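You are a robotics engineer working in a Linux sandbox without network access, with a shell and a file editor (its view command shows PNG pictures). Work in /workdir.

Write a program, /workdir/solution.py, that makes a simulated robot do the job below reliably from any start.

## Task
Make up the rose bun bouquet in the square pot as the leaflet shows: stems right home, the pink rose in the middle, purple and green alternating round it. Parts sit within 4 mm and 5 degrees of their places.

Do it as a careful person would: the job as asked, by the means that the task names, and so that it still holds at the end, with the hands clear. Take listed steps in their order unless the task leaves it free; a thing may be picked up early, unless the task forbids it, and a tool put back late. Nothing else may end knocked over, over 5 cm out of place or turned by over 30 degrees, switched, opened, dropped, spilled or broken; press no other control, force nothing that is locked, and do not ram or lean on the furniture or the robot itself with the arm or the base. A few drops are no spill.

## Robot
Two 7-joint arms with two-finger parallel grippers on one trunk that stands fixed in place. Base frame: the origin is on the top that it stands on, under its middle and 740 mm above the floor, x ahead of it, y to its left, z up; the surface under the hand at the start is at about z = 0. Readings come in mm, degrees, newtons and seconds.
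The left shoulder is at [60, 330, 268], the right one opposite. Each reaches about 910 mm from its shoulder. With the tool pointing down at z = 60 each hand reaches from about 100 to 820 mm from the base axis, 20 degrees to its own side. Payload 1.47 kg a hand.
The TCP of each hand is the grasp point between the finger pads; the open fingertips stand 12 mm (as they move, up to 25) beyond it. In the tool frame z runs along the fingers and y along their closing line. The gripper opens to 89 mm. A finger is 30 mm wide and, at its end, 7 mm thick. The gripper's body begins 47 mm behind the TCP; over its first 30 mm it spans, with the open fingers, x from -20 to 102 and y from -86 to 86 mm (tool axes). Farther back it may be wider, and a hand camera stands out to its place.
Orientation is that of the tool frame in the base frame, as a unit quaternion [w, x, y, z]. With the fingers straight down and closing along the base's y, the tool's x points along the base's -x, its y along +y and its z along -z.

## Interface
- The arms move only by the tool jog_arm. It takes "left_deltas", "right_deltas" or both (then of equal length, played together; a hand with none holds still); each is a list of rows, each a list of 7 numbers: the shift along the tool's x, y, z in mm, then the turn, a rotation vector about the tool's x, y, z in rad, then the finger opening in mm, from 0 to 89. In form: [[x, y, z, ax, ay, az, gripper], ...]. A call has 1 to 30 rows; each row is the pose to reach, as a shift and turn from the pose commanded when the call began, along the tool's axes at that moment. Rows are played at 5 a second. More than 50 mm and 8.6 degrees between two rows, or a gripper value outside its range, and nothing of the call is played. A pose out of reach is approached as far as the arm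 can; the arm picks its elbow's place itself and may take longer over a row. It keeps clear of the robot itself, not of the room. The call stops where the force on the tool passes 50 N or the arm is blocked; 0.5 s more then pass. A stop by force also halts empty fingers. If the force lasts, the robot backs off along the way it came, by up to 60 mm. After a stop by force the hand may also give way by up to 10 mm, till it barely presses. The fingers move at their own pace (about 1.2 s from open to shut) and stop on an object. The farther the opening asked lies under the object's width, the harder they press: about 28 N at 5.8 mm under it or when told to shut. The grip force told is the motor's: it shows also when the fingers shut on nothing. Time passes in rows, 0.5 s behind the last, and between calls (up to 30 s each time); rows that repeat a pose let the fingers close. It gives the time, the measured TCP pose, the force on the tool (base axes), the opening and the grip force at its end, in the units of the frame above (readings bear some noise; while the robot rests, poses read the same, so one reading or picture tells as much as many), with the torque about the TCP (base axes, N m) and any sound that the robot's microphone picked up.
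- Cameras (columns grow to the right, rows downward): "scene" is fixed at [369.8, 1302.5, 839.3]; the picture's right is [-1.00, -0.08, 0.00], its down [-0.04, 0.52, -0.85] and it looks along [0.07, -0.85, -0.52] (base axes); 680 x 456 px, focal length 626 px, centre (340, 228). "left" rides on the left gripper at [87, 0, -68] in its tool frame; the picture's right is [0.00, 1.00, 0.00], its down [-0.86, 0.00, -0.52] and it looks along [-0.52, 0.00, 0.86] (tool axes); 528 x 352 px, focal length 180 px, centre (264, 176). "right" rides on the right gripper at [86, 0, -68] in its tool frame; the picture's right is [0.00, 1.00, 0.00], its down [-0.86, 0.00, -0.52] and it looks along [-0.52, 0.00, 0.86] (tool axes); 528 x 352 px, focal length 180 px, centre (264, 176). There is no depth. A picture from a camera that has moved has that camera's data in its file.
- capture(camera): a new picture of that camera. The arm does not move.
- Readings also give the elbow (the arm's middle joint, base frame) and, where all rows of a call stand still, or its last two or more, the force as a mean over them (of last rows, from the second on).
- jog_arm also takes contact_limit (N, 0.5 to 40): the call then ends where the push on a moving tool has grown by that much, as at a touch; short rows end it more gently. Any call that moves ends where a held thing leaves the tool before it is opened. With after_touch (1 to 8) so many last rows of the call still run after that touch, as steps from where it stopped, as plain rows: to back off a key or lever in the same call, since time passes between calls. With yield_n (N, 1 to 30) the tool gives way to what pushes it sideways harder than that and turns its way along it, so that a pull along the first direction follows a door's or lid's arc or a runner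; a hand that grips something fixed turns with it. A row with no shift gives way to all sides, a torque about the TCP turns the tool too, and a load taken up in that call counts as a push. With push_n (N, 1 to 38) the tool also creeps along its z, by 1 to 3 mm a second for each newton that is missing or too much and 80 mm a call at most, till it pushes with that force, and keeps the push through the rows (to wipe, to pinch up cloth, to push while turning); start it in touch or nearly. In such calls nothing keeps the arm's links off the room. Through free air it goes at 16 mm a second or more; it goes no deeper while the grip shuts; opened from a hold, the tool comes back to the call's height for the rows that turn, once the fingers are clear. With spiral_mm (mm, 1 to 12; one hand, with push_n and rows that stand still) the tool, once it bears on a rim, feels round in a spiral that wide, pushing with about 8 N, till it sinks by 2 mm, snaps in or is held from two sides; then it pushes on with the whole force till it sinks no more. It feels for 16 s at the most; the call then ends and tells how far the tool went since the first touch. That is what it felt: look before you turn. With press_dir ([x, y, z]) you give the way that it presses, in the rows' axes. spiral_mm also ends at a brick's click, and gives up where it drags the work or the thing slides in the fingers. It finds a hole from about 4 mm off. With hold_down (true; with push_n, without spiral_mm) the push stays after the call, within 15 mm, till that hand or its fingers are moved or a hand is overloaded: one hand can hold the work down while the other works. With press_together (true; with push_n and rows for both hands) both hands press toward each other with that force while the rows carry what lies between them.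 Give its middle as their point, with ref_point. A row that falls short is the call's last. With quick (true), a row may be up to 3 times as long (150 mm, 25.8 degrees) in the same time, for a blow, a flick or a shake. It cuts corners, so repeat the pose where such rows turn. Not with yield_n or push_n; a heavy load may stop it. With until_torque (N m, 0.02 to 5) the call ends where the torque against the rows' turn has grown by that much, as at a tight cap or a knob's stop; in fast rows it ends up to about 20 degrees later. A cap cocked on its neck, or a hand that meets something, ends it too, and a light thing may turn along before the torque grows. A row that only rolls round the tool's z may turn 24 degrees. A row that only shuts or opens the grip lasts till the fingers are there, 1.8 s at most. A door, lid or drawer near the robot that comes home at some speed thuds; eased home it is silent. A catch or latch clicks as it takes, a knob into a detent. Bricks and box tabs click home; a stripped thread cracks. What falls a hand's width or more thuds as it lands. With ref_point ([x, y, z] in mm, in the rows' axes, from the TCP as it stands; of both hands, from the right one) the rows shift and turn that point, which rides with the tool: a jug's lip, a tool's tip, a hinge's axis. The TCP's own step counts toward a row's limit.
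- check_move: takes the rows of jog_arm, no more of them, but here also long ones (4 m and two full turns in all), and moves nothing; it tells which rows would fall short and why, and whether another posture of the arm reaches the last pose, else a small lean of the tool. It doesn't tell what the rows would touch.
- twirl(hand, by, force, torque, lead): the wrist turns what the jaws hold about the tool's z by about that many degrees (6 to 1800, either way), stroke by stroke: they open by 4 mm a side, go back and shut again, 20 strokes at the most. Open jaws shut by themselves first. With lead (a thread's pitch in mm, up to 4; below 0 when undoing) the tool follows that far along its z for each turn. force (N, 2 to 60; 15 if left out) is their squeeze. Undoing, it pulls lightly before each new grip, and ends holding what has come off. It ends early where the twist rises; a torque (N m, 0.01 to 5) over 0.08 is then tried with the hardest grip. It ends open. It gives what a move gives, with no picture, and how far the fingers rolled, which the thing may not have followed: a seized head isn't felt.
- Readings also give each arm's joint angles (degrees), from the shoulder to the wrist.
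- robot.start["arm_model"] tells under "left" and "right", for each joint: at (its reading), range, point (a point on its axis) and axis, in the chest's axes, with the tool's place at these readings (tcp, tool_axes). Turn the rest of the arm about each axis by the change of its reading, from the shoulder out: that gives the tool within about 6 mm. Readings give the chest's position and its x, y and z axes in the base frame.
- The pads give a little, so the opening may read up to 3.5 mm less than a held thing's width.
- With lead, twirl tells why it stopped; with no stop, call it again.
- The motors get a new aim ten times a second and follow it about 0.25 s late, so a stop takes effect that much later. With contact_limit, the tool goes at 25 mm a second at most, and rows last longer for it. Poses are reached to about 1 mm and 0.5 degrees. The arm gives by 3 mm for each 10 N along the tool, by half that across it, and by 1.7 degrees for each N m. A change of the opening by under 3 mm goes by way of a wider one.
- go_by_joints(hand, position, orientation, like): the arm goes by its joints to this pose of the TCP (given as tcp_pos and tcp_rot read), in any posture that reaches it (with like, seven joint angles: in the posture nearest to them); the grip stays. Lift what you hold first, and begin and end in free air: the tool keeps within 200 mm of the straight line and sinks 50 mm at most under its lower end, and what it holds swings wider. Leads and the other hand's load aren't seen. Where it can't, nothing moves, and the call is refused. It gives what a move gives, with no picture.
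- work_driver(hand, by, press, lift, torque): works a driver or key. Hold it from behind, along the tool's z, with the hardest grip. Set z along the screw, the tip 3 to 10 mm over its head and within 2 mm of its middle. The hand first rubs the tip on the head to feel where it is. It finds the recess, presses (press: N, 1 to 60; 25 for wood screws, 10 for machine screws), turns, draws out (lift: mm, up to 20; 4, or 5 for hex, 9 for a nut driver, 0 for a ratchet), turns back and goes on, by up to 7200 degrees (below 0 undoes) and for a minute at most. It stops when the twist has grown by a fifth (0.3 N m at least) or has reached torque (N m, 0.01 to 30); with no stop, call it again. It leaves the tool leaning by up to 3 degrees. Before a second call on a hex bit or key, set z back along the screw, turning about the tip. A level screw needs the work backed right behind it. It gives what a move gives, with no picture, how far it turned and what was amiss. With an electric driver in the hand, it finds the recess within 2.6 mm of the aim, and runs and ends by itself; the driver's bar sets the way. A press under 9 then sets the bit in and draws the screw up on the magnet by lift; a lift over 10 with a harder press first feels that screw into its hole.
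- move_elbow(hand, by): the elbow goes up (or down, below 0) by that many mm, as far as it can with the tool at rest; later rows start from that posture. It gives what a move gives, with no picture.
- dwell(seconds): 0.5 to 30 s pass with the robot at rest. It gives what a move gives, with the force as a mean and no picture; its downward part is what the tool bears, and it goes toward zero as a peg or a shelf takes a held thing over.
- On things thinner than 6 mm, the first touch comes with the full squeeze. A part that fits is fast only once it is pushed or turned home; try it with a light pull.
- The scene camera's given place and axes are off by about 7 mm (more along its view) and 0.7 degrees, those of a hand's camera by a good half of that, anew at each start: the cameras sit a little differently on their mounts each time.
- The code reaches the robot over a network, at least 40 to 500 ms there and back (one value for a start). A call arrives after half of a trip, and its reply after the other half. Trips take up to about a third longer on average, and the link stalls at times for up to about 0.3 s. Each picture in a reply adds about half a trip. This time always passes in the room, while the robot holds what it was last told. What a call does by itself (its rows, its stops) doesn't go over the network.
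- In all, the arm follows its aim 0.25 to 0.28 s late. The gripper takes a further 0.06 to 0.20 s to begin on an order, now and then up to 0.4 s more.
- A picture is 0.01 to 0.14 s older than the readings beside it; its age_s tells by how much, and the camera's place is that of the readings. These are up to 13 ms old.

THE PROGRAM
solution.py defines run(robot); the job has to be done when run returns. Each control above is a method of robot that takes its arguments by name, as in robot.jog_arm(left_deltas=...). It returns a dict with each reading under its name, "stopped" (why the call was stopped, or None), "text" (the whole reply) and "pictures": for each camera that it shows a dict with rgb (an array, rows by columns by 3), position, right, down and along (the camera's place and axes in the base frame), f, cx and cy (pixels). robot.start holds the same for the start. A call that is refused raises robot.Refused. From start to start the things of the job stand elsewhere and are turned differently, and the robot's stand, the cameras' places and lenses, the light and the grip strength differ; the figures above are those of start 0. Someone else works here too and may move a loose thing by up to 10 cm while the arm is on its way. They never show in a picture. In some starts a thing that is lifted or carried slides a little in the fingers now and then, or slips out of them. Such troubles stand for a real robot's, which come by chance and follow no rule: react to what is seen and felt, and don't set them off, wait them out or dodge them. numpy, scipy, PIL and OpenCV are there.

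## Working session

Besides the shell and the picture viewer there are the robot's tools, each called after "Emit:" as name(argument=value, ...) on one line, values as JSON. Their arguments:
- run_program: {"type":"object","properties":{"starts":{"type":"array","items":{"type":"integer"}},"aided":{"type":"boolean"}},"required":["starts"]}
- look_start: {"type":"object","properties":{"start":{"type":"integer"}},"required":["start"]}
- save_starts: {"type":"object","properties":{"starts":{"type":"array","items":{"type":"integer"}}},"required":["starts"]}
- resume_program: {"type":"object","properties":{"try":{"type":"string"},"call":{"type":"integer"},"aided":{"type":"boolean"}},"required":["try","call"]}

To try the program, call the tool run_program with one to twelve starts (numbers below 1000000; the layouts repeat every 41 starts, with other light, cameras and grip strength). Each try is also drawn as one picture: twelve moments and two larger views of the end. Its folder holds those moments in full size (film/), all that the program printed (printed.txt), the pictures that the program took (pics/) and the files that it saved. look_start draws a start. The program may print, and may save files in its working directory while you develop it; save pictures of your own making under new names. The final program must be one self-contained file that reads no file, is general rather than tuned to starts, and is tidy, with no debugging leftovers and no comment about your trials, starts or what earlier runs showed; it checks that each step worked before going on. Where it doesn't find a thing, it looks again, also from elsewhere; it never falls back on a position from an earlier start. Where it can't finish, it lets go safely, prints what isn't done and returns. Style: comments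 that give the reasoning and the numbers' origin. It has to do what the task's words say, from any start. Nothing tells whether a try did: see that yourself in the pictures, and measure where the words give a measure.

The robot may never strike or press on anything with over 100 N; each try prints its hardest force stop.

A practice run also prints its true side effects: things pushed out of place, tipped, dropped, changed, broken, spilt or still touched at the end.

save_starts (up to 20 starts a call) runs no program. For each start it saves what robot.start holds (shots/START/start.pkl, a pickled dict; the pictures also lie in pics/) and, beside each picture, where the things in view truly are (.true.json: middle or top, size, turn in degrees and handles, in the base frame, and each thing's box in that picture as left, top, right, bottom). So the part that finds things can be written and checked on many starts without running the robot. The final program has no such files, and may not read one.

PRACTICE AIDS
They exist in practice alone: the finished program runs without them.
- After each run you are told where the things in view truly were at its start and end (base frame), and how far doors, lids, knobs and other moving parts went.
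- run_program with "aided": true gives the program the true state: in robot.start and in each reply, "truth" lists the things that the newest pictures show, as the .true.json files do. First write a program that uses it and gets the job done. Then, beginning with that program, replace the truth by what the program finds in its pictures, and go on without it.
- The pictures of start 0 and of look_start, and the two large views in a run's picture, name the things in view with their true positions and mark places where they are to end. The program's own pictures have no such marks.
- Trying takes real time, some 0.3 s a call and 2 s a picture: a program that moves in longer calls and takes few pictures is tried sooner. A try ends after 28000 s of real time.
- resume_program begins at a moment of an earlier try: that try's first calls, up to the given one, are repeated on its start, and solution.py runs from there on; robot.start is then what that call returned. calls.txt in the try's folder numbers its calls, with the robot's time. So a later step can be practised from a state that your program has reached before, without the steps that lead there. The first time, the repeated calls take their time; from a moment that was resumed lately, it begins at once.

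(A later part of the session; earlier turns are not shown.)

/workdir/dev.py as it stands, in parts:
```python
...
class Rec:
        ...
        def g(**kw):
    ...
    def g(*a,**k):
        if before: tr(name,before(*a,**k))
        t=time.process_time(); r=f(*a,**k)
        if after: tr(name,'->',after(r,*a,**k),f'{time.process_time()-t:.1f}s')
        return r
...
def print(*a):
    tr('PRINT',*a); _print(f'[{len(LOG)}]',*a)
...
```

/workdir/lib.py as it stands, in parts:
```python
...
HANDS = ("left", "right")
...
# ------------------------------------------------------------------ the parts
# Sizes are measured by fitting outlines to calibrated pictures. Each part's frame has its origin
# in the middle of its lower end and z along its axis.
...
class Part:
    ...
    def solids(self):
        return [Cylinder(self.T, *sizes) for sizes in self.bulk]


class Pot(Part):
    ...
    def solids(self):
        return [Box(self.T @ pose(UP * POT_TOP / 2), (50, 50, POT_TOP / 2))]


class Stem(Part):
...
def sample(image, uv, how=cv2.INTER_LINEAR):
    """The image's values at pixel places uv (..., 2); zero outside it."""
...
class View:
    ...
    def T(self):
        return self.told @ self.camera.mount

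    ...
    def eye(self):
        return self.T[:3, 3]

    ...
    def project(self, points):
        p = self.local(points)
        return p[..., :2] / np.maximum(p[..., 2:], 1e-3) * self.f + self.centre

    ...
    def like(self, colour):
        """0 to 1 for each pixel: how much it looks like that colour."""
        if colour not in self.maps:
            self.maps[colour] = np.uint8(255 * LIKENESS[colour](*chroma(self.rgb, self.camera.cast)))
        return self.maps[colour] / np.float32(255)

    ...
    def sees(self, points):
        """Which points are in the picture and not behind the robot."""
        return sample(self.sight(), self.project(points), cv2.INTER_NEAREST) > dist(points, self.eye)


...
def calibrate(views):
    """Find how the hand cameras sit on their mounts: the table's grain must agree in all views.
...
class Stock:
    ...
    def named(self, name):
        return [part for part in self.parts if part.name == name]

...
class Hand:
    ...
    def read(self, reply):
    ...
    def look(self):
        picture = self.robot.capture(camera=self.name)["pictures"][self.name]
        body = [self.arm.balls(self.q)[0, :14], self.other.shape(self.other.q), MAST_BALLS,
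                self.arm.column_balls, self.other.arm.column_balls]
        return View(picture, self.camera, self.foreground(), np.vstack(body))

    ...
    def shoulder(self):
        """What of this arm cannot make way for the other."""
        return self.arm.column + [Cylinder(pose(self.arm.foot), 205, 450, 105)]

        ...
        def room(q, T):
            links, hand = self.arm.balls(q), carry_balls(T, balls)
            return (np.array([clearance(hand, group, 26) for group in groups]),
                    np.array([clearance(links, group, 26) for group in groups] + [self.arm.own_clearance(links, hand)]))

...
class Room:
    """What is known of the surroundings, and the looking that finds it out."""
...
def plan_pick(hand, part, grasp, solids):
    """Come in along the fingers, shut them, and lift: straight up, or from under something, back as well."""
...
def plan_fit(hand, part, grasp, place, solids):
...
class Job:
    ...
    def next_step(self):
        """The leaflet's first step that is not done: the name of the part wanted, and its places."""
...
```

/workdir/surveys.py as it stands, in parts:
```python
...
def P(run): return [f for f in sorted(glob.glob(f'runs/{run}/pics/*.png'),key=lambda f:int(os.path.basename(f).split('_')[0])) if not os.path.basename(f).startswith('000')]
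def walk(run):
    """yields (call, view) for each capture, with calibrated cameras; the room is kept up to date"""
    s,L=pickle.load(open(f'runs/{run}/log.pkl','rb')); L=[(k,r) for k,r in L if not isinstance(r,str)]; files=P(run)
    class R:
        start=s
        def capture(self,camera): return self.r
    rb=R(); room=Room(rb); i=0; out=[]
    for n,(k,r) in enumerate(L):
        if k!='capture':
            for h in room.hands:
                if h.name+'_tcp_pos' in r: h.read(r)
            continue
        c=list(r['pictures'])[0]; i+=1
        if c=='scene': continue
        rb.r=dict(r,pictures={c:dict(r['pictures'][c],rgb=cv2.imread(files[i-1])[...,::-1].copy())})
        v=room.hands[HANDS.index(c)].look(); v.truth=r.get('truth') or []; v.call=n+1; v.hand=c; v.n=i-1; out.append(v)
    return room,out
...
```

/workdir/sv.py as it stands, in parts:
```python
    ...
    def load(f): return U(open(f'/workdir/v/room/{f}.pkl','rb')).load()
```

Emit:
run_program(starts=[166,167,169,170,171,173,181,186,189,191])

```text
start 166: the program ran to its end; ended at 715 s after 432 calls; force stops 0; side effects: none; picture: runs/028_start166/film.png
truly, at the start (base frame, mm): square gift pot middle [364.0, -281.0, 44.0], turned 107.0 degrees; stem holder middle [152.0, -127.0, 82.0], turned 156.0 degrees; pink steamed rose middle [576.0, -399.0, 29.0], turned -56.0 degrees; cupped stem middle [92.0, 144.0, 58.0], turned 179.0 degrees; purple steamed rose middle [449.0, -382.0, 26.0], turned 87.0 degrees; cupped stem middle [372.0, 113.0, 15.0], turned -77.0 degrees; green steamed rose middle [542.0, -516.0, 26.0], turned -100.0 degrees; cupped stem middle [494.0, 28.0, 15.0], turned 63.0 degrees; purple steamed rose middle [573.0, -310.0, 29.0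], turned 84.0 degrees; cupped stem middle [461.0, -165.0, 15.0], turned 154.0 degrees; green steamed rose middle [657.0, -434.0, 29.0], turned 154.0 degrees; stem rack middle [253.0, 25.0, 20.0], turned -39.0 degrees; bun board middle [576.0, -399.0, 4.0], turned -56.0 degrees
truly, at the end (base frame, mm): square gift pot middle [364.0, -281.0, 44.0], turned 107.0 degrees; stem holder middle [364.0, -282.0, 128.0], turned 107.0 degrees; pink steamed rose middle [364.0, -282.0, 217.0], turned -58.0 degrees; cupped stem middle [401.0, -301.0, 114.0], turned 129.0 degrees; purple steamed rose middle [425.0, -313.0, 173.0], turned 54.0 degrees; cupped stem middle [384.0, -244.0, 114.0], turned 23.0 degrees; green steamed rose middle [396.0, -221.0, 173.0], turned -50.0 degrees; cupped stem middle [344.0, -319.0, 114.0], turned -156.0 degrees; purple steamed rose middle [303.0, -250.0, 173.0], turned 74.0 degrees; cupped stem middle [326.0, -262.0, 114.0], turned 12.0 degrees; green steamed rose middle [331.0, -342.0, 173.0], turned -91.0 degrees
[432] The bouquet is made up.
cpu 109

start 167: the program ran to its end; ended at 1070 s after 512 calls; force stops 0; side effects: none; picture: runs/028_start167/film.png
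truly, at the start (base frame, mm): square gift pot middle [213.0, 239.0, 44.0], turned -127.0 degrees; stem holder middle [213.0, 477.0, 82.0], turned 10.0 degrees; pink steamed rose middle [397.0, 110.0, 29.0], turned -85.0 degrees; cupped stem middle [600.0, 607.0, 15.0], turned 110.0 degrees; purple steamed rose middle [330.0, 186.0, 29.0], turned -18.0 degrees; cupped stem middle [610.0, 390.0, 15.0], turned 54.0 degrees; green steamed rose middle [90.0, 0.0, 21.0], turned 108.0 degrees; cupped stem middle [435.0, 400.0, 66.0], turned -91.0 degrees; purple steamed rose middle [445.0, 199.0, 29.0], turned -78.0 degrees; cupped stem middle [432.0, 318.0, 66.0], turned -91.0 degrees; green steamed rose middle [450.0, 40.0, 29.0], turned 125.0 degrees; leaflet middle [641.0, -5.0, 133.0], turned -98.0 degrees; bun board middle [397.0, 110.0, 4.0], turned -85.0 degrees; stem rack middle [437.0, 444.0, 20.0], turned -91.0 degrees
truly, at the end (base frame, mm): square gift pot middle [240.0, 212.0, 44.0], turned -128.0 degrees; stem holder middle [241.0, 213.0, 128.0], turned -38.0 degrees; pink steamed rose middle [240.0, 215.0, 217.0], turned -62.0 degrees; cupped stem middle [246.0, 172.0, 114.0], turned -130.0 degrees; purple steamed rose middle [250.0, 146.0, 173.0], turned -10.0 degrees; cupped stem middle [282.0, 219.0, 114.0], turned -44.0 degrees; green steamed rose middle [308.0, 223.0, 173.0], turned 161.0 degrees; cupped stem middle [199.0, 208.0, 114.0], turned 109.0 degrees; purple steamed rose middle [232.0, 281.0, 173.0], turned 7.0 degrees; cupped stem middle [235.0, 255.0, 114.0], turned 39.0 degrees; green steamed rose middle [172.0, 204.0, 173.0], turned 2.0 degrees; bun board middle [397.0, 110.0, 4.0], turned -85.0 degrees; stem rack middle [436.0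, 444.0, 20.0], turned -91.0 degrees
[352] Setback: the left hand fell short (stopped in row 8 (left hand): the held thing left the tool; the commanded pose is now the measured one).
[353] Setback: the left hand has lost its load.
[512] The bouquet is made up.
cpu 138

start 169: the program ran to its end; ended at 818 s after 460 calls; force stops 0; side effects: none; picture: runs/028_start169/film.png
truly, at the start (base frame, mm): square gift pot middle [418.0, -30.0, 44.0], turned -74.0 degrees; stem holder middle [214.0, -104.0, 82.0], turned -17.0 degrees; pink steamed rose middle [634.0, 79.0, 29.0], turned 9.0 degrees; cupped stem middle [58.0, 229.0, 15.0], turned -57.0 degrees; purple steamed rose middle [573.0, -71.0, 21.0], turned -102.0 degrees; cupped stem middle [220.0, 278.0, 15.0], turned 98.0 degrees; green steamed rose middle [750.0, -123.0, 21.0], turned 105.0 degrees; cupped stem middle [328.0, 137.0, 66.0], turned -2.0 degrees; purple steamed rose middle [553.0, 113.0, 29.0], turned 149.0 degrees; cupped stem middle [448.0, 230.0, 15.0], turned -84.0 degrees; green steamed rose middle [701.0, 137.0, 29.0], turned -141.0 degrees; stem rack middle [284.0, 139.0, 20.0], turned -2.0 degrees; bun board middle [634.0, 79.0, 4.0], turned 9.0 degrees; leaflet middle [727.0, 341.0, 133.0], turned -1.0 degrees
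truly, at the end (base frame, mm): square gift pot middle [418.0, -30.0, 44.0], turned -74.0 degrees; stem holder middle [419.0, -30.0, 128.0], turned 16.0 degrees; pink steamed rose middle [418.0, -30.0, 217.0], turned -14.0 degrees; cupped stem middle [439.0, 7.0, 114.0], turned 1.0 degrees; purple steamed rose middle [387.0, -91.0, 173.0], turned -149.0 degrees; cupped stem middle [382.0, -10.0, 114.0], turned 19.0 degrees; green steamed rose middle [478.0, -64.0, 173.0], turned 104.0 degrees; cupped stem middle [456.0, -51.0, 114.0], turned -63.0 degrees; purple steamed rose middle [450.0, 30.0, 173.0], turned 138.0 degrees; cupped stem middle [399.0, -67.0, 114.0], turned -51.0 degrees; green steamed rose middle [358.0, 2.0, 173.0], turned -11.0 degrees; stem rack middle [284.0, 139.0, 20.0], turned -2.0 degrees
[158] Setback: the stem has shifted.
[164] Setback: the stem is not where it was.
[460] The bouquet is made up.
cpu 147

start 170: the program ran to its end; ended at 675 s after 406 calls; force stops 0; side effects: none; picture: runs/028_start170/film.png
truly, at the start (base frame, mm): square gift pot middle [419.0, 253.0, 44.0], turned 49.0 degrees; stem holder middle [547.0, 443.0, 82.0], turned -30.0 degrees; pink steamed rose middle [334.0, 4.0, 29.0], turned -164.0 degrees; cupped stem middle [883.0, 207.0, 15.0], turned 159.0 degrees; purple steamed rose middle [369.0, 114.0, 26.0], turned -126.0 degrees; cupped stem middle [773.0, 268.0, 15.0], turned 123.0 degrees; green steamed rose middle [249.0, 28.0, 29.0], turned -94.0 degrees; cupped stem middle [703.0, 51.0, 15.0], turned 175.0 degrees; purple steamed rose middle [419.0, -21.0, 29.0], turned -24.0 degrees; cupped stem middle [573.0, 181.0, 15.0], turned 45.0 degrees; green steamed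 rose middle [275.0, -62.0, 29.0], turned 46.0 degrees; leaflet middle [510.0, -181.0, 133.0], turned -135.0 degrees; bun board middle [334.0, 4.0, 4.0], turned -164.0 degrees; stem rack middle [720.0, 298.0, 20.0], turned -135.0 degrees
truly, at the end (base frame, mm): square gift pot middle [419.0, 253.0, 44.0], turned 49.0 degrees; stem holder middle [419.0, 253.0, 128.0], turned -41.0 degrees; pink steamed rose middle [421.0, 253.0, 217.0], turned -125.0 degrees; cupped stem middle [422.0, 211.0, 114.0], turned -110.0 degrees; purple steamed rose middle [423.0, 184.0, 173.0], turned -136.0 degrees; cupped stem middle [416.0, 295.0, 114.0], turned -41.0 degrees; green steamed rose middle [487.0, 258.0, 173.0], turned -49.0 degrees; cupped stem middle [376.0, 250.0, 114.0], turned 134.0 degrees; purple steamed rose middle [414.0, 321.0, 173.0], turned 48.0 degrees; cupped stem middle [461.0, 256.0, 114.0], turned 46.0 degrees; green steamed rose middle [350.0, 249.0, 173.0], turned 80.0 degrees; leaflet middle [510.0, -181.0, 133.0], turned -135.0 degrees; bun board middle [334.0, 4.0, 4.0], turned -164.0 degrees
[406] The bouquet is made up.
cpu 103

start 171: the program ran to its end; ended at 801 s after 480 calls; force stops 0; side effects: none; picture: runs/028_start171/film.png
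truly, at the start (base frame, mm): square gift pot middle [280.0, 323.0, 44.0], turned -80.0 degrees; pink steamed rose middle [283.0, 120.0, 29.0], turned -80.0 degrees; cupped stem middle [486.0, 698.0, 15.0], turned -171.0 degrees; purple steamed rose middle [183.0, 144.0, 26.0], turned 37.0 degrees; cupped stem middle [502.0, 501.0, 15.0], turned 128.0 degrees; green steamed rose middle [250.0, 38.0, 29.0], turned -10.0 degrees; cupped stem middle [391.0, 556.0, 35.0], turned 30.0 degrees; purple steamed rose middle [317.0, 202.0, 29.0], turned 60.0 degrees; cupped stem middle [390.0, 398.0, 15.0], turned 165.0 degrees; green steamed rose middle [374.0, 69.0, 29.0], turned 111.0 degrees; leaflet middle [555.0, 43.0, 133.0], turned -99.0 degrees; stem rack middle [330.0, 577.0, 20.0], turned -88.0 degrees; ball of twine middle [568.0, -250.0, 35.0], turned -90.0 degrees; bun board middle [283.0, 120.0, 4.0], turned -80.0 degrees
truly, at the end (base frame, mm): square gift pot middle [280.0, 323.0, 44.0], turned -80.0 degrees; stem holder middle [280.0, 323.0, 128.0], turned 11.0 degrees; pink steamed rose middle [279.0, 322.0, 217.0], turned -49.0 degrees; cupped stem middle [315.0, 299.0, 114.0], turned -161.0 degrees; purple steamed rose middle [320.0, 378.0, 173.0], turned 64.0 degrees; cupped stem middle [256.0, 288.0, 114.0], turned -170.0 degrees; green steamed rose middle [222.0, 361.0, 173.0], turned 11.0 degrees; cupped stem middle [245.0, 346.0, 114.0], turned 119.0 degrees; purple steamed rose middle [241.0, 268.0, 173.0], turned 118.0 degrees; cupped stem middle [304.0, 358.0, 114.0], turned 114.0 degrees; green steamed rose middle [337.0, 285.0, 173.0], turned 115.0 degrees; ball of twine middle [568.0, -250.0, 35.0], turned -90.0 degrees; bun board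 middle [283.0, 120.0, 4.0], turned -80.0 degrees; leaflet middle [555.0, 43.0, 133.0], turned -99.0 degrees
[152] Setback: the stem is not where it was.
[480] The bouquet is made up.
cpu 133

start 173: the program ran to its end; ended at 814 s after 456 calls; force stops 0; side effects: none; picture: runs/028_start173/film.png
truly, at the start (base frame, mm): square gift pot middle [384.0, 242.0, 44.0], turned -43.0 degrees; stem holder middle [297.0, 73.0, 82.0], turned -154.0 degrees; pink steamed rose middle [584.0, 423.0, 29.0], turned 56.0 degrees; cupped stem middle [-32.0, 194.0, 15.0], turned -167.0 degrees; purple steamed rose middle [621.0, 332.0, 29.0], turned 149.0 degrees; cupped stem middle [138.0, 172.0, 66.0], turned 44.0 degrees; green steamed rose middle [676.0, 454.0, 29.0], turned -107.0 degrees; cupped stem middle [200.0, 233.0, 66.0], turned 44.0 degrees; purple steamed rose middle [484.0, 397.0, 29.0], turned 151.0 degrees; cupped stem middle [304.0, 341.0, 15.0], turned -116.0 degrees; green steamed rose middle [587.0, 511.0, 29.0], turned -94.0 degrees; leaflet middle [403.0, 645.0, 133.0], turned 40.0 degrees; stem rack middle [168.0, 203.0, 20.0], turned 44.0 degrees; bun board middle [584.0, 423.0, 4.0], turned 56.0 degrees
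truly, at the end (base frame, mm): square gift pot middle [384.0, 242.0, 44.0], turned -43.0 degrees; stem holder middle [385.0, 242.0, 128.0], turned -133.0 degrees; pink steamed rose middle [384.0, 240.0, 217.0], turned 32.0 degrees; cupped stem middle [427.0, 244.0, 114.0], turned -18.0 degrees; purple steamed rose middle [382.0, 310.0, 173.0], turned 163.0 degrees; cupped stem middle [343.0, 240.0, 114.0], turned 96.0 degrees; green steamed rose middle [316.0, 239.0, 173.0], turned -177.0 degrees; cupped stem middle [383.0, 284.0, 114.0], turned 127.0 degrees; purple steamed rose middle [388.0, 173.0, 173.0], turned 82.0 degrees; cupped stem middle [386.0, 200.0, 114.0], turned 153.0 degrees; green steamed rose middle [453.0, 245.0, 173.0], turned -90.0 degrees; bun board middle [584.0, 423.0, 4.0], turned 56.0 degrees
[57] Setback: the holder has shifted.
[68] Setback: the holder is not where it was.
[456] The bouquet is made up.
cpu 206

start 181: the program ran to its end; ended at 1045 s after 589 calls; force stops 0; side effects: none; picture: runs/028_start181/film.png
truly, at the start (base frame, mm): square gift pot middle [232.0, 331.0, 44.0], turned -68.0 degrees; stem holder middle [209.0, 584.0, 82.0], turned -91.0 degrees; pink steamed rose middle [211.0, 100.0, 29.0], turned -106.0 degrees; cupped stem middle [453.0, 738.0, 15.0], turned -135.0 degrees; purple steamed rose middle [125.0, 151.0, 26.0], turned 173.0 degrees; cupped stem middle [513.0, 547.0, 17.0], turned 174.0 degrees; green steamed rose middle [156.0, 34.0, 29.0], turned 142.0 degrees; cupped stem middle [512.0, 442.0, 15.0], turned 178.0 degrees; purple steamed rose middle [321.0, 133.0, 26.0], turned 149.0 degrees; cupped stem middle [387.0, 365.0, 15.0], turned -38.0 degrees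; green steamed rose middle [236.0, 15.0, 29.0], turned 104.0 degrees; stem rack middle [348.0, 570.0, 20.0], turned -90.0 degrees; leaflet middle [555.0, 42.0, 133.0], turned -97.0 degrees; bun board middle [211.0, 100.0, 4.0], turned -106.0 degrees
truly, at the end (base frame, mm): square gift pot middle [268.0, 341.0, 44.0], turned -68.0 degrees; stem holder middle [269.0, 340.0, 128.0], turned -158.0 degrees; pink steamed rose middle [268.0, 339.0, 217.0], turned -34.0 degrees; cupped stem middle [308.0, 324.0, 114.0], turned -163.0 degrees; purple steamed rose middle [295.0, 403.0, 173.0], turned 58.0 degrees; cupped stem middle [285.0, 379.0, 114.0], turned -61.0 degrees; green steamed rose middle [205.0, 366.0, 173.0], turned 128.0 degrees; cupped stem middle [230.0, 356.0, 114.0], turned -25.0 degrees; purple steamed rose middle [241.0, 277.0, 173.0], turned -53.0 degrees; cupped stem middle [252.0, 301.0, 114.0], turned -148.0 degrees; green steamed rose middle [332.0, 315.0, 173.0], turned 119.0 degrees; ball of twine middle [568.0, -250.0, 35.0], turned -90.0 degrees; leaflet middle [555.0, 42.0, 133.0], turned -97.0 degrees; stem rack middle [348.0, 570.0, 20.0], turned -90.0 degrees
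[211] Setback: there is no way to get a stem into its place.
[217] Setback: there is no way to get a stem into its place.
[223] Setback: there is no way to get a stem into its place.
[465] Setback: the purple rose has shifted.
[474] Setback: the purple rose is not where it was.
[589] The bouquet is made up.
cpu 176

start 186: the program ran to its end; ended at 776 s after 462 calls; force stops 0; side effects: none; picture: runs/028_start186/film.png
truly, at the start (base frame, mm): square gift pot middle [382.0, 196.0, 44.0], turned -127.0 degrees; stem holder middle [487.0, 339.0, 82.0], turned 155.0 degrees; pink steamed rose middle [230.0, -49.0, 29.0], turned -113.0 degrees; cupped stem middle [777.0, 221.0, 15.0], turned 27.0 degrees; purple steamed rose middle [216.0, 39.0, 29.0], turned -113.0 degrees; cupped stem middle [639.0, 260.0, 66.0], turned -137.0 degrees; green steamed rose middle [87.0, 81.0, 21.0], turned -102.0 degrees; cupped stem middle [665.0, 33.0, 15.0], turned 114.0 degrees; purple steamed rose middle [303.0, 2.0, 29.0], turned 27.0 degrees; cupped stem middle [547.0, 88.0, 15.0], turned -84.0 degrees; green steamed rose middle [244.0, -136.0, 29.0], turned 97.0 degrees; leaflet middle [429.0, -237.0, 133.0], turned -126.0 degrees; bun board middle [230.0, -49.0, 4.0], turned -113.0 degrees; stem rack middle [608.0, 229.0, 20.0], turned -137.0 degrees
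truly, at the end (base frame, mm): square gift pot middle [382.0, 196.0, 44.0], turned -127.0 degrees; stem holder middle [381.0, 197.0, 128.0], turned 143.0 degrees; pink steamed rose middle [381.0, 197.0, 217.0], turned -71.0 degrees; cupped stem middle [388.0, 155.0, 114.0], turned 144.0 degrees; purple steamed rose middle [313.0, 186.0, 173.0], turned -93.0 degrees; cupped stem middle [340.0, 190.0, 114.0], turned -15.0 degrees; green steamed rose middle [392.0, 129.0, 173.0], turned -168.0 degrees; cupped stem middle [375.0, 238.0, 114.0], turned 10.0 degrees; purple steamed rose middle [449.0, 208.0, 173.0], turned 18.0 degrees; cupped stem middle [423.0, 203.0, 114.0], turned -129.0 degrees; green steamed rose middle [371.0, 264.0, 173.0], turned 159.0 degrees; leaflet middle [429.0, -237.0, 133.0], turned -126.0 degrees; stem rack middle [609.0, 230.0, 20.0], turned -137.0 degrees
[217] Setback: the stem has slipped.
[218] Setback: the left hand has lost its load.
[462] The bouquet is made up.
cpu 141

start 189: the program ran to its end; ended at 794 s after 404 calls; force stops 0; side effects: none; picture: runs/028_start189/film.png
truly, at the start (base frame, mm): square gift pot middle [452.0, 230.0, 44.0], turned -11.0 degrees; stem holder middle [583.0, 532.0, 82.0], turned 29.0 degrees; pink steamed rose middle [292.0, 26.0, 29.0], turned -102.0 degrees; cupped stem middle [845.0, 494.0, 15.0], turned -130.0 degrees; purple steamed rose middle [287.0, 304.0, 21.0], turned 172.0 degrees; cupped stem middle [819.0, 267.0, 15.0], turned 124.0 degrees; green steamed rose middle [230.0, -37.0, 29.0], turned -32.0 degrees; cupped stem middle [756.0, 261.0, 35.0], turned -14.0 degrees; purple steamed rose middle [354.0, 90.0, 29.0], turned 38.0 degrees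; cupped stem middle [683.0, 158.0, 15.0], turned -55.0 degrees; green steamed rose middle [322.0, -57.0, 29.0], turned 108.0 degrees; leaflet middle [491.0, -242.0, 133.0], turned -131.0 degrees; bun board middle [292.0, 26.0, 4.0], turned -102.0 degrees; stem rack middle [720.0, 298.0, 20.0], turned -135.0 degrees
truly, at the end (base frame, mm): square gift pot middle [452.0, 230.0, 44.0], turned -11.0 degrees; stem holder middle [453.0, 230.0, 128.0], turned -11.0 degrees; pink steamed rose middle [454.0, 229.0, 217.0], turned -63.0 degrees; cupped stem middle [429.0, 264.0, 114.0], turned -16.0 degrees; purple steamed rose middle [509.0, 268.0, 173.0], turned -175.0 degrees; cupped stem middle [476.0, 195.0, 114.0], turned -176.0 degrees; green steamed rose middle [414.0, 286.0, 173.0], turned 53.0 degrees; cupped stem middle [488.0, 254.0, 114.0], turned 124.0 degrees; purple steamed rose middle [396.0, 192.0, 173.0], turned 120.0 degrees; cupped stem middle [418.0, 206.0, 114.0], turned 166.0 degrees; green steamed rose middle [492.0, 174.0, 173.0], turned 89.0 degrees; leaflet middle [491.0, -242.0, 133.0], turned -131.0 degrees; ball of twine middle [296.0, -437.0, 35.0], turned -135.0 degrees; bun board middle [292.0, 26.0, 4.0], turned -102.0 degrees
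[404] The bouquet is made up.
cpu 104

start 191: the program ran to its end; ended at 1378 s after 677 calls; force stops 0; side effects: none; picture: runs/028_start191/film.png
truly, at the start (base frame, mm): square gift pot middle [549.0, 278.0, 44.0], turned -137.0 degrees; stem holder middle [460.0, 477.0, 82.0], turned 86.0 degrees; pink steamed rose middle [349.0, -30.0, 29.0], turned -135.0 degrees; cupped stem middle [830.0, 412.0, 15.0], turned 53.0 degrees; purple steamed rose middle [317.0, 82.0, 25.0], turned 33.0 degrees; cupped stem middle [802.0, 225.0, 15.0], turned 116.0 degrees; green steamed rose middle [225.0, -14.0, 25.0], turned -151.0 degrees; cupped stem middle [678.0, 262.0, 66.0], turned -136.0 degrees; purple steamed rose middle [436.0, -11.0, 29.0], turned 5.0 degrees; cupped stem middle [653.0, 40.0, 15.0], turned 96.0 degrees; green steamed rose middle [329.0, -117.0, 29.0], turned 75.0 degrees; leaflet middle [496.0, -230.0, 133.0], turned -135.0 degrees; bun board middle [349.0, -30.0, 4.0], turned -135.0 degrees; ball of twine middle [296.0, -437.0, 35.0], turned -135.0 degrees
truly, at the end (base frame, mm): square gift pot middle [549.0, 278.0, 44.0], turned -137.0 degrees; stem holder middle [549.0, 277.0, 128.0], turned 43.0 degrees; pink steamed rose middle [550.0, 279.0, 217.0], turned -142.0 degrees; cupped stem middle [548.0, 235.0, 114.0], turned 97.0 degrees; purple steamed rose middle [549.0, 208.0, 173.0], turned 12.0 degrees; cupped stem middle [551.0, 319.0, 114.0], turned 41.0 degrees; green steamed rose middle [482.0, 278.0, 174.0], turned -82.0 degrees; cupped stem middle [592.0, 276.0, 114.0], turned -136.0 degrees; purple steamed rose middle [551.0, 346.0, 173.0], turned 58.0 degrees; cupped stem middle [507.0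, 279.0, 114.0], turned 168.0 degrees; green steamed rose middle [618.0, 274.0, 173.0], turned 93.0 degrees; leaflet middle [496.0, -230.0, 133.0], turned -135.0 degrees; ball of twine middle [296.0, -437.0, 35.0], turned -135.0 degrees; stem rack middle [709.0, 292.0, 20.0], turned -136.0 degrees
[382] Setback: the purple rose is not where it was.
[484] Setback: the left arm was stopped: stopped (left hand): the held thing left the tool; the commanded pose is now the measured one.
[485] Setback: the left hand has lost its load.
[561] Setback: the left arm was stopped: stopped (left hand): the held thing left the tool; the commanded pose is now the measured one.
[562] Setback: the left hand has lost its load.
[677] The bouquet is made up.
cpu 167
```

```bash
cd /workdir; grep -v '  pic' runs/028_start181/trace.txt | awk -F'[][]' '$2>=165 && $2<=300' | grep -v '     fit' | cut -c1-260; echo; grep -v '  pic' runs/028_start191/trace.txt | awk -F'[][]' '$2>=365 && $2<=600' | grep -E 'PRINT|survey|plan_tr|fit purple' | cut -c1-300; python t40.py 028
```

```text
[167] lay_down 
[171]    jog_arm left [139.3, 671.0, 32.0] F [-0.4, 0.6, 1.5] w 7.2 24.0 ['stopped in row 25 (left hand): touch']
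[173] inspect 
[173] plan_transfer -> stem [118.5 711.3  24.1] cost 6.0 left 45/53 open 71 direct 2.0s
[178] plan_transfer -> stem [118.7 710.4  24.3] cost 8.1 left 45/53 open 71 direct 1.1s
[178] pick 
[182]    jog_arm left [112.4, 722.4, 36.1] F [-0.3, 0.6, 0.1] w 70.9 0.2 
[186] fit 
[190] insert 
[192]    jog_arm left [241.2, 259.4, 206.9] F [-0.5, 0.1, -0.9] w 52.9 23.6 
[195]    jog_arm left [248.2, 274.3, 165.9] F [-0.5, -0.4, 1.7] w 52.5 24.1 ['stopped in row 15 (left hand): touch']
[196]    jog_arm left [248.8, 273.7, 165.1] F [-1.3, -1.9, 10.5] w 52.5 24.0 
[198] inspect 
[203] plan_transfer -> NONE 6.7s
[211] PRINT Setback: there is no way to get a stem into its place.
[211] inspect 
[211] plan_transfer -> NONE 6.4s
[217] PRINT Setback: there is no way to get a stem into its place.
[217] inspect 
[217] plan_transfer -> NONE 7.1s
[223] PRINT Setback: there is no way to get a stem into its place.
[260] survey -> 14 views, walls 2, missing [] hol*[270. 340. 141.] pot*[270. 340.  50.] ste*[292. 393. 154.] ste*[217. 362. 154.] ste*[248. 287. 154.] ste[423. 767.  24.] gre[156.  33.  27.] gre[235.  14.  26.] pur[127. 149.  26.] pur[319. 132.  24.] pin[213. 
[260] inspect 
[270] plan_transfer -> stem [423.5 767.1  24.3] cost 7.3 left 15/53 open 62 direct 1.4s
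[276] plan_transfer -> stem [423.4 766.9  23.7] cost 9.4 left 25/53 open 62 direct 1.3s
[276] pick 
[280]    jog_arm left [412.2, 778.4, 31.7] F [0.5, 0.2, 0.5] w 61.7 0.1 
[284] fit 
[288] insert 
[290]    jog_arm left [344.5, 305.3, 209.4] F [0.7, -0.2, -0.5] w 53.9 23.5 
[293]    jog_arm left [329.8, 311.8, 168.1] F [-0.8, 0.3, -0.6] w 53.9 23.2 ['stopped in row 16 (left hand): touch']
[294]    jog_arm left [330.3, 311.5, 166.9] F [1.0, -0.4, 10.1] w 53.9 23.6 
[296] inspect 
[300] plan_transfer -> green rose [155.6  32.9  26.9] cost 12.4 left 26/47 open 64.8 direct 10.1s

[365]     fit purple rose 2 A 0.85/115 moved [-3.1  3.7 -3.7] 0.4 
[369]     fit purple rose 2 A 0.99/80 moved [-0.8  3.2 -2.3] 0.3 
[369] plan_transfer -> purple rose [317.3  81.7  21.7] cost 9.5 right -0/47 open 64.8 relay [352.  35.   8.] 4.2s
[376]     fit purple rose 2 A 0.53/154 moved [-0.6  1.4  2.3] 0.5 
[382]     fit purple rose 4 A 0.26/312 moved [-0.6  1.4  2.3] 0.5 
[382]     fit purple rose 4 A 0.26/312 moved [-0.  -0.1  0.3] 0.4 
[382]     fit purple rose 4 A 0.23/295 moved [  2.3  -0.9 -12. ] 0.8 
[382]     fit purple rose 4 A 0.20/295 moved [  2.5  -0.4 -11.3] 1.2 
[382]     fit purple rose 4 A 0.22/293 moved [  3.2   1.  -10. ] 0.8 
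[382]     fit purple rose 4 A 0.20/289 moved [ 3.3  2.3 -8.2] 0.4 
[382]     fit purple rose 4 A 0.20/287 moved [ 2.5  2.6 -9.7] 0.6 
[382]     fit purple rose 4 A 0.18/289 moved [  0.9   1.1 -12.9] 1.2 
[382]     fit purple rose 4 A 0.22/288 moved [  0.3   0.5 -13. ] 1.1 
[382]     fit purple rose 4 A 0.23/291 moved [  0.2   0.5 -14.2] 0.9 
[382]     fit purple rose 4 A 0.25/286 moved [  0.2   0.5 -15.3] 0.7 
[382]     fit purple rose 4 A 0.27/288 moved [ -0.    0.3 -15.5] 0.4 
[382]     fit purple rose 4 A 0.29/284 moved [ -0.2   0.1 -15.8] 0.4 
[382]     fit purple rose 4 A 0.27/283 moved [ -0.3  -0.1 -16. ] 0.8 
[382]     fit purple rose 4 A 0.23/281 moved [ -0.6  -0.2 -15.6] 1.1 
[382]     fit purple rose 4 A 0.20/279 moved [ -1.6  -0.9 -13.3] 0.8 
[382]     fit purple rose 4 A 0.22/286 moved [-3.2 -2.7 -6.8] 0.2 
[382]     fit purple rose 4 A 0.21/297 moved [-2.8 -3.6 -5.5] 0.1 
[382]     fit purple rose 4 A 0.20/295 moved [-1.7 -3.9 -6.4] 0.1 
[382]     fit purple rose 4 A 0.20/294 moved [ -0.   -3.4 -10.2] 0.5 
[382]     fit purple rose 4 A 0.20/299 moved [  1.1  -2.5 -12.3] 1.1 
[382]     fit purple rose 4 A 0.25/298 moved [  1.5  -2.2 -13.2] 1.0 
[382]     fit purple rose 4 A 0.26/298 moved [  1.8  -2.  -13.7] 0.4 
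[382]     fit purple rose 4 A 0.26/295 moved [  2.1  -1.7 -13.9] 0.1 
[382]     fit purple rose 4 A 0.25/295 moved [  2.1  -1.4 -13. ] 0.3 
[382]     fit purple rose 4 A 0.24/294 moved [  2.1  -1.1 -12.7] 0.6 
[382]     fit purple rose 4 A 0.25/291 moved [  3.3  -0.8 -12.8] 0.4 
[382]     fit purple rose 4 A 0.22/295 moved [  3.3  -0.  -12.3] 0.3 
[382]     fit purple rose 4 A 0.22/293 moved [  3.2   1.  -12.6] 0.2 
[382]     fit purple rose 4 A 0.21/295 moved [  2.8   1.8 -11.5] 0.2 
[382]     fit purple rose 4 A 0.19/299 moved [  1.9   1.7 -12.5] 0.1 
[382]     fit purple rose 4 A 0.22/296 moved [  0.5   1.  -11. ] 0.4 
[382]     fit purple rose 4 A 0.23/296 moved [ -0.    0.4 -10. ] 0.4 
[382]     fit purple rose 4 A 0.23/287 moved [ -0.1   0.2 -10.4] 0.2 
[382]     fit purple rose 4 A 0.22/272 moved [ -0.    0.5 -12.9] 0.5 
[382]     fit purple rose 4 A 0.23/275 moved [ -0.    0.3 -13. ] 0.4 
[382]     fit purple rose 4 A 0.23/281 moved [ -0.2   0.2 -13.6] 0.2 
[382]     fit purple rose 4 A 0.23/286 moved [ -0.1   0.2 -12.3] 0.3 
[382]     fit purple rose 4 A 0.24/292 moved [ -0.2   0.1 -11.4] 0.5 
[382]     fit purple rose 4 A 0.22/292 moved [ -0.6  -0.2 -11.5] 0.5 
[382]     fit purple rose 4 A 0.21/297 moved [-1.9 -1.6 -9.6] 0.2 
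[382]     fit purple rose 4 A 0.20/300 moved [-1.8 -2.6 -9.2] 0.0 
[382]     fit purple rose 4 A 0.22/296 moved [-1.2 -3.3 -9.4] 0.1 
[382]     fit purple rose 4 A 0.20/289 moved [ -0.3  -3.6 -10.3] 0.3 
[382]     fit purple rose 4 A 0.23/288 moved [  1.   -3.2 -12.9] 0.7 
[382]     fit purple rose 4 A 0.26/289 moved [  1.7  -3.  -13.3] 0.8 
[382]     fit purple rose 4 A 0.28/289 moved [  2.3  -2.8 -14.1] 0.5 
[382]     fit purple rose 4 A 0.29/283 moved [  2.8  -2.4 -14.4] 0.5 
[382]     fit purple rose 4 A 0.27/289 moved [  3.1  -1.9 -14.4] 0.7 
[382]     fit purple rose 4 A 0.26/289 moved [  3.4  -1.3 -14. ] 0.7 
[382]     fit purple rose 4 A 0.26/316 moved [-0.1  0.1 -4.7] 0.3 
[382] PRINT Setback: the purple rose is not where it was.
[422] survey -> 14 views, walls 2, missing [] hol*[549. 277. 141.] pot*[549. 277.  50.] ste*[551. 334. 154.] ste*[492. 279. 154.] ste*[547. 219. 154.] ste*[607. 275. 154.] pur*[552. 342. 173.] gre*[484. 279. 173.] gre*[615. 274. 173.] pur[292. 158.  18.] pin[350. -32.  26.] 10.3s
[427]     fit purple rose 2 A 0.93/94 moved [-1.   3.8 -2.8] 0.4 
[432]     fit purple rose 2 A 0.69/120 moved [-2.2  4.3 -1. ] 0.5 
[436]     fit purple rose 2 A 0.84/89 moved [-2.   2.3 -1.7] 0.7 
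[436] plan_transfer -> purple rose [291.5 157.7  18.4] cost 4.8 right -0/47 open 64.8 direct 1.2s
[444]     fit purple rose 2 A 0.93/153 moved [1.  0.3 1.9] 0.6 
[444]     fit purple rose 2 A 0.93/153 moved [1.  0.3 1.9] 0.6 
[444] plan_transfer -> purple rose [292.6 158.   19. ] cost 6.6 right -0/47 open 64.8 direct 0.9s
[447]     fit purple rose 1 S 1.00/67 moved [ 0.2 -0.3 -0. ] 0.0 
[447]     fit purple rose 1 S 1.00/67 moved [ 0.4 -0.2 -0. ] 0.0 
[449]     fit purple rose 1 S 0.84/106 moved [ 4.   0.7 -0.1] 0.0 
[449]     fit purple rose 1 S 0.85/105 moved [ 4.   0.6 -0.1] 0.1 
[451]     fit purple rose 1 H 0.84/103 moved [ 5.5  1.  -2.1] 0.6 
[453]     fit purple rose 1 H 0.93/108 moved [-6.2  0.2  3.4] 0.5 
[455]     fit purple rose 1 H 0.88/107 moved [-1.   1.2 -0.8] 0.4 
[458]     fit purple rose 1 H 0.88/108 moved [-1.   1.2 -0.8] 0.4 
[467]     fit purple rose 2 A 0.97/111 moved [ 2.2 -1.7  0.5] 0.3 
[467]     fit purple rose 2 A 0.77/71 moved [-2.2  3.4 -1.5] 0.2 
[467] plan_transfer -> pink rose [350.2 -32.1  26.3] cost 4.7 left -0/47 open 64.8 direct 0.8s
[474] plan_transfer -> pink rose [349.7 -31.7  27. ] cost 6.6 left -0/47 open 64.8 direct 0.7s
[484] PRINT Setback: the left arm was stopped: stopped (left hand): the held thing left the tool; the commanded pose is now the measured one.
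[485] PRINT Setback: the left hand has lost its load.
[529] survey -> 14 views, walls 2, missing [] hol*[549. 276. 141.] pot*[549. 276.  50.] ste*[552. 334. 154.] ste*[492. 279. 154.] ste*[547. 219. 154.] ste*[607. 274. 154.] pur*[552. 342. 173.] gre*[484. 279. 173.] pur*[547. 211. 173.] gre*[615. 274. 173.] pin[481.  24.  28.] 8.0s
[534]     fit purple rose 2 A 0.90/103 moved [-1.4  3.9 -1.9] 0.4 
[534]     fit purple rose 2 A 0.88/100 moved [ 2.6 -2.3 -1.4] 0.5 
[538]     fit purple rose 2 A 0.00/4 moved [0. 0. 0.] 0.0 
[538]     fit purple rose 2 A 0.79/121 moved [ 3.3 -0.8  0.3] 0.6 
[538] plan_transfer -> pink rose [480.7  23.7  28.2] cost 9.5 left -0/47 open 64.8 relay [377.  35.   8.] 2.7s
[549] plan_transfer -> pink rose [482.3  25.8  23.9] cost 15.3 left -58/47 open 64.8 relay [ 252. -215.    0.] 2.3s
[560] PRINT Setback: the left arm was stopped: stopped (left hand): the held thing left the tool; the commanded pose is now the measured one.
[561] PRINT Setback: the left hand has lost its load.
[600] survey -> 14 views, walls 2, missing [] hol*[549. 276. 141.] pot*[549. 276.  50.] ste*[551. 334. 154.] ste*[492. 279. 154.] ste*[547. 219. 154.] ste*[607. 274. 154.] pur*[552. 342. 173.] gre*[484. 279. 173.] pur*[547. 211. 173.] gre*[615. 274. 173.] pin[ 175. -131.   26.] 8.0s
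top length direct minedge endedge risky legs endz
fit 100 mean [315. 451. 320. 302. 312.   3.   3. 273.]
[[277. 184. 159. 181. 194.   0.   2. 260.]
 [278. 251. 205. 213. 221.   0.   2. 261.]
 [311. 411. 312. 310. 321.   0.   3. 268.]
 [345. 506. 376. 354. 359.   0.   3. 271.]
 [347. 667. 466. 385. 395.   0.   4. 297.]
 [350. 905. 520. 397. 410.   0.   6. 311.]]
lay 30 mean [160. 353. 303. 257. 260.   0.   2. 137.]
[[129.  62.  62. 145. 150.   0.   1. 125.]
 [130.  85.  80. 157. 157.   0.   1. 129.]
 [139. 330. 315. 245. 265.   0.   1. 132.]
 [157. 504. 409. 308. 315.   0.   2. 139.]
 [240. 660. 497. 354. 354.   0.   3. 157.]
 [295. 753. 571. 380. 380.   0.   3. 164.]]
('028_start173', 318) [434. 898. 466. 116. 332. 344.   5. 261.]
('028_start166', 67) [ 297. 1031.  266.  318.  318.    0.    7.  293.]
('028_start166', 102) [345. 427. 282. 328. 328.   0.   2. 269.]
('028_start166', 131) [343. 635. 466. 235. 235.   0.   3. 266.]
('028_start166', 166) [347. 466. 330. 324. 324.   0.   2. 269.]
('028_start166', 202) [ 240. 1035.  660.  191.  191.    0.    3.  126.]
('028_start166', 222) [349. 353. 211. 243. 243.   0.   3. 272.]
('028_start166', 250) [285. 405. 363. 262. 262.   0.   2. 264.]
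('028_start166', 281) [140.  87.  87. 309. 309.   0.   1. 140.]
('028_start166', 300) [278. 402. 365. 396. 396.   0.   2. 262.]
('028_start166', 327) [282. 390. 332. 330. 330.   0.   3. 262.]
('028_start166', 365) [139.  64.  63. 336. 336.   0.   1. 139.]
('028_start166', 384) [278. 176. 145. 385. 385.   0.   2. 261.]
('028_start166', 411) [310. 306. 299. 354. 354.   0.   2. 310.]
[[-344.   -4.    0.]
 [ 288. -636.    0.]
 [1344.  420.    0.]
 [ 712. 1052.    0.]]
```

```bash
cd /workdir && grep -E 'survey' runs/028_start181/trace.txt | cut -c1-330; grep -v '  pic' runs/028_start181/trace.txt | awk -F'[][]' '$2>=203 && $2<=223' | cut -c1-200; time python sv.py 028_start181 218 && cat > t41.py <<'E'
from sv import *
job=load('028_start181_218'); room=job.room; st=room.stock
name,places=job.next_step(); parts=[p for p in st.named(name) if p.seat is None]; print([(p.centre,p.T[:3,2]) for p in parts], len(places))
for f in st.fixtures: print(type(f).__name__,f.low,f.high)
sol=lambda hand,*but: room.solids(*but)+hand.other.shoulder()
for h in room.hands:
    print(h.name,'fits',[round(plan_fit(h,parts[0],g,places[0],sol(h,*parts)).cost,1) for g in Stem.grasps if g.exact])
    print('picks',[round(plan_pick(h,parts[0],g,sol(h,*parts)).cost,1) for g in Stem.grasps])
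print([(w.normals,w.offsets) for w in room.walls],room.corners)
E
python t41.py
```

```text
[43] survey -> 18 views, walls 2, missing [] hol[210. 585.  95.] pot[232. 331.  50.] ste[363. 332.  24.] ste[517. 588.  25.] ste[423. 767.  25.] ste[513. 483.  25.] gre[155.  33.  26.] gre[234.  14.  24.] pur[319. 132.  24.] pur[127. 149.  25.] pin[212.  99.  26.] 19.5s
[260] survey -> 14 views, walls 2, missing [] hol*[270. 340. 141.] pot*[270. 340.  50.] ste*[292. 393. 154.] ste*[217. 362. 154.] ste*[248. 287. 154.] ste[423. 767.  24.] gre[156.  33.  27.] gre[235.  14.  26.] pur[127. 149.  26.] pur[319. 132.  24.] pin[213.  99.  27.] 8.8s
[512] survey -> 14 views, walls 2, missing [] hol*[269. 340. 141.] pot*[269. 340.  50.] ste*[291. 393. 154.] ste*[216. 362. 154.] ste*[247. 287. 154.] ste*[322. 318. 154.] gre*[209. 365. 173.] pur*[244. 280. 173.] gre*[330. 315. 173.] pur[408. 151.  19.] pin[213.  99.  26.] 6.5s
[203]     fit holder 2 S 0.91/519 moved [0.2 0.4 0.2] 0.2 
[203]     fit stem 2 A 0.96/178 moved [-0.7 -0.3 -1.1] 2.0 
[203]     fit holder 2 A 0.91/520 moved [ 0.1 -0.   0.2] 0.2 
[203]     fit stem 2 A 0.99/109 moved [ 0.3  0.3 -1. ] 1.6 
[203]     fit stem 2 A 0.94/177 moved [-0.5  0.5 -1. ] 0.3 
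[203] plan_transfer -> NONE 6.7s
[211]     fit stem 2 A 0.90/177 moved [-0.2 -0.1 -0.1] 1.1 
[211]     fit stem 2 A 0.90/177 moved [-0.2 -0.1 -0.1] 1.1 
[211] PRINT Setback: there is no way to get a stem into its place.
[211] inspect 
[211] plan_transfer -> NONE 6.4s
[217]     fit stem 2 A 0.97/155 moved [ 0.6  0.8 -0.4] 2.0 
[217]     fit stem 2 A 0.97/155 moved [ 0.6  0.8 -0.4] 2.0 
[217] PRINT Setback: there is no way to get a stem into its place.
[217] inspect 
[217] plan_transfer -> NONE 7.1s
[223]     fit stem 2 A 0.96/202 moved [ 0.1 -0.2  0. ] 0.2 
[223]     fit stem 2 A 0.96/202 moved [ 0.1 -0.2  0. ] 0.2 
[223] PRINT Setback: there is no way to get a stem into its place.
[0] Setback: there is no way to get a stem into its place.
[0] Setback: there is no way to get a stem into its place.
[(array([423.7, 767.5,  24.2]), array([-0.7,  0.7,  0.2]))] 1
Convex [ 408.3 -200.5  -20. ] [695.7 284.5 285. ]
Box [ 98.6 -34.    0. ] [325.4 234.    8. ]
Box [312.  408.2   0. ] [384.  732.2  40. ]
Balls [424. 724. -16.] [ 696. 1116.  296.]
Balls [ 504. -336.  -16.] [ 656. -184.  176.]
left fits [np.float64(2.4), np.float64(2.4), np.float64(2.4), np.float64(2.4), np.float64(2.4), np.float64(2.4)]
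picks [inf, inf, inf, inf, inf, inf, inf, inf, inf, inf, inf, inf, inf, inf, inf, inf, inf, inf, inf, inf, inf, inf, inf, inf, inf, inf, inf, inf, inf, inf, inf, inf, inf]
right fits [inf, np.float64(2.5), np.float64(2.5), np.float64(2.4), np.float64(2.4), np.float64(2.4)]
picks [inf, inf, inf, inf, inf, inf, inf, inf, inf, inf, inf, inf, inf, inf, inf, inf, inf, inf, inf, inf, inf, inf, inf, inf, inf, inf, inf, inf, inf, inf, inf, inf, inf]
[(array([[-0.,  1., -0.]]), array([-485.])), (array([[-1., -0., -0.]]), array([-698.]))] [[-188. -400.    0.]
 [ 708. -400.    0.]
 [ 708. 1096.    0.]
 [-188. 1096.    0.]]
real	1m5.605s
user	1m9.285s
sys	0m1.661s
```

```bash
cd /workdir && cat > t41.py <<'E'
from sv import *
job=load('028_start181_218'); room=job.room; st=room.stock; views=room.views
print(len(views))
B=st.fixtures[3]; c=B.centres
top={}
for x,y,z in c: top[x,y]=max(top.get((x,y),0),z)
xs=sorted({k[0] for k in top}); ys=sorted({k[1] for k in top})
print('     ',*[f'{x:4.0f}' for x in xs])
for y in ys: print(f'{y:5.0f}',*[f'{top[x,y]:4.0f}' if (x,y) in top else '   .' for x in xs])
for p in ([450,760,280.],[470,800,250.],[450,760,20.]):
    p=np.array([p]); print(p,[(v.eye.round(),round(float(sample(v.like('stem'),v.project(p))[0]),2)) for v in views if v.sees(p)[0]])
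E
python t41.py
```

```text
18
       450  470  490  510  530  550  570  590  610  630  650  670
  750  270  270    .    .    .    .    .    .    .    .    .    .
  770  270  270  250    .    .    .    .    .    .    .    .    .
  790    .  250  250  230    .    .    .    .    .    .    .    .
  810    .  230  230  210    .    .    .    .    .    .    .    .
  830    .  210  210  210  190    .    .    .    .    .    .    .
  850    .    .  210  190  170    .    .    .    .    .    .    .
  870    .    .  190  190  170  150    .    .    .    .    .    .
  890    .    .  170  170  150  130    .    .    .    .    .    .
  910    .    .  170  170  150  130    .    .    .    .    .    .
  930    .    .  150  150  150  130  110    .    .    .    .    .
  950    .    .    .  130  130  130  110   90    .    .    .    .
  970    .    .    .  110  110  130  110   90   70    .    .    .
  990    .    .    .    .  110  110  110   90   70   50    .    .
 1010    .    .    .    .   70   90   90   90   70   50   30    .
 1030    .    .    .    .    .   50   70   70   70   50   30    .
 1050    .    .    .    .    .    .   30   70   70   50   30    .
 1070    .    .    .    .    .    .    .    .   50   30   30   30
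 1090    .    .    .    .    .    .    .    .   30   30   30   10
[[450. 760. 280.]] [(array([344., 390., 462.]), 1.0)]
[[470. 800. 250.]] [(array([344., 390., 462.]), 0.99)]
[[450. 760.  20.]] [(array([284., 498., 462.]), 0.0), (array([453., 448., 462.]), 0.0), (array([344., 390., 462.]), 0.0), (array([396., -55., 469.]), 0.0), (array([ 14., 987., 439.]), 1.0), (array([ 24., -41., 445.]), 0.0), (array([491., 141., 468.]), 0.0)]
```

```bash
cd /workdir && cat > t42.py <<'E'
from surveys import *
for d in sorted(glob.glob('runs/02[678]*'))[int(sys.argv[1])::2]:
    run=d[5:]; s,L=pickle.load(open(f'runs/{run}/log.pkl','rb')); L=[(k,r) for k,r in L if not isinstance(r,str)][:70]; files=P(run)
    class R:
        start=s
        def capture(self,camera): return self.r
    rb=R(); room=Room(rb); i=0; V=[]
    for k,r in L:
        if k!='capture':
            for h in room.hands: h.read(r)
            continue
        c=list(r['pictures'])[0]; i+=1
        rb.r=dict(r,pictures={c:dict(r['pictures'][c],rgb=cv2.imread(files[i-1])[...,::-1].copy())}); V.append(room.hands[HANDS.index(c)].look())
        if len(V)==18: break
    print(run,[int(x) for x in calibrate(V).values()],flush=True)
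E
python t42.py 0 > v/a0.txt & python t42.py 1 > v/a1.txt; wait; cat v/a0.txt v/a1.txt | sort; python - <<'E'
import ast,re
src=open('/workdir/lib.py').read(); t=ast.parse(src)
names=[n.name for n in ast.walk(t) if isinstance(n,(ast.FunctionDef,ast.ClassDef))]+[x.id for n in t.body if isinstance(n,ast.Assign) for g in n.targets for x in ast.walk(g) if isinstance(x,ast.Name)]+[a.asname or a.name for n in t.body if isinstance(n,(ast.Import,ast.ImportFrom)) for a in n.names]
print([n for n in set(names) if len(re.findall(r'\b'+n+r'\b',src))<2])
E
```

```text
026_start44 [546, 402]
026_start48 [1027, 725]
026_start50 [898, 844]
026_start58 [857, 570]
026_start62 [910, 694]
026_start64 [578, 656]
026_start65 [386, 847]
026_start85 [881, 918]
026_start89 [483, 721]
026_start99 [604, 426]
027_start126 [574, 742]
027_start140 [617, 1621]
027_start42 [2026, 1735]
027_start43 [477, 560]
027_start45 [602, 1302]
027_start46 [746, 1016]
027_start47 [1435, 972]
027_start49 [914, 881]
027_start85 [805, 873]
027_start99 [638, 474]
028_start166 [575, 774]
028_start167 [1578, 1003]
028_start169 [263, 656]
028_start170 [649, 1285]
028_start171 [427, 336]
028_start173 [1046, 746]
028_start181 [647, 1872]
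028_start186 [966, 727]
028_start189 [1103, 1823]
028_start191 [1683, 2487]
[]
```

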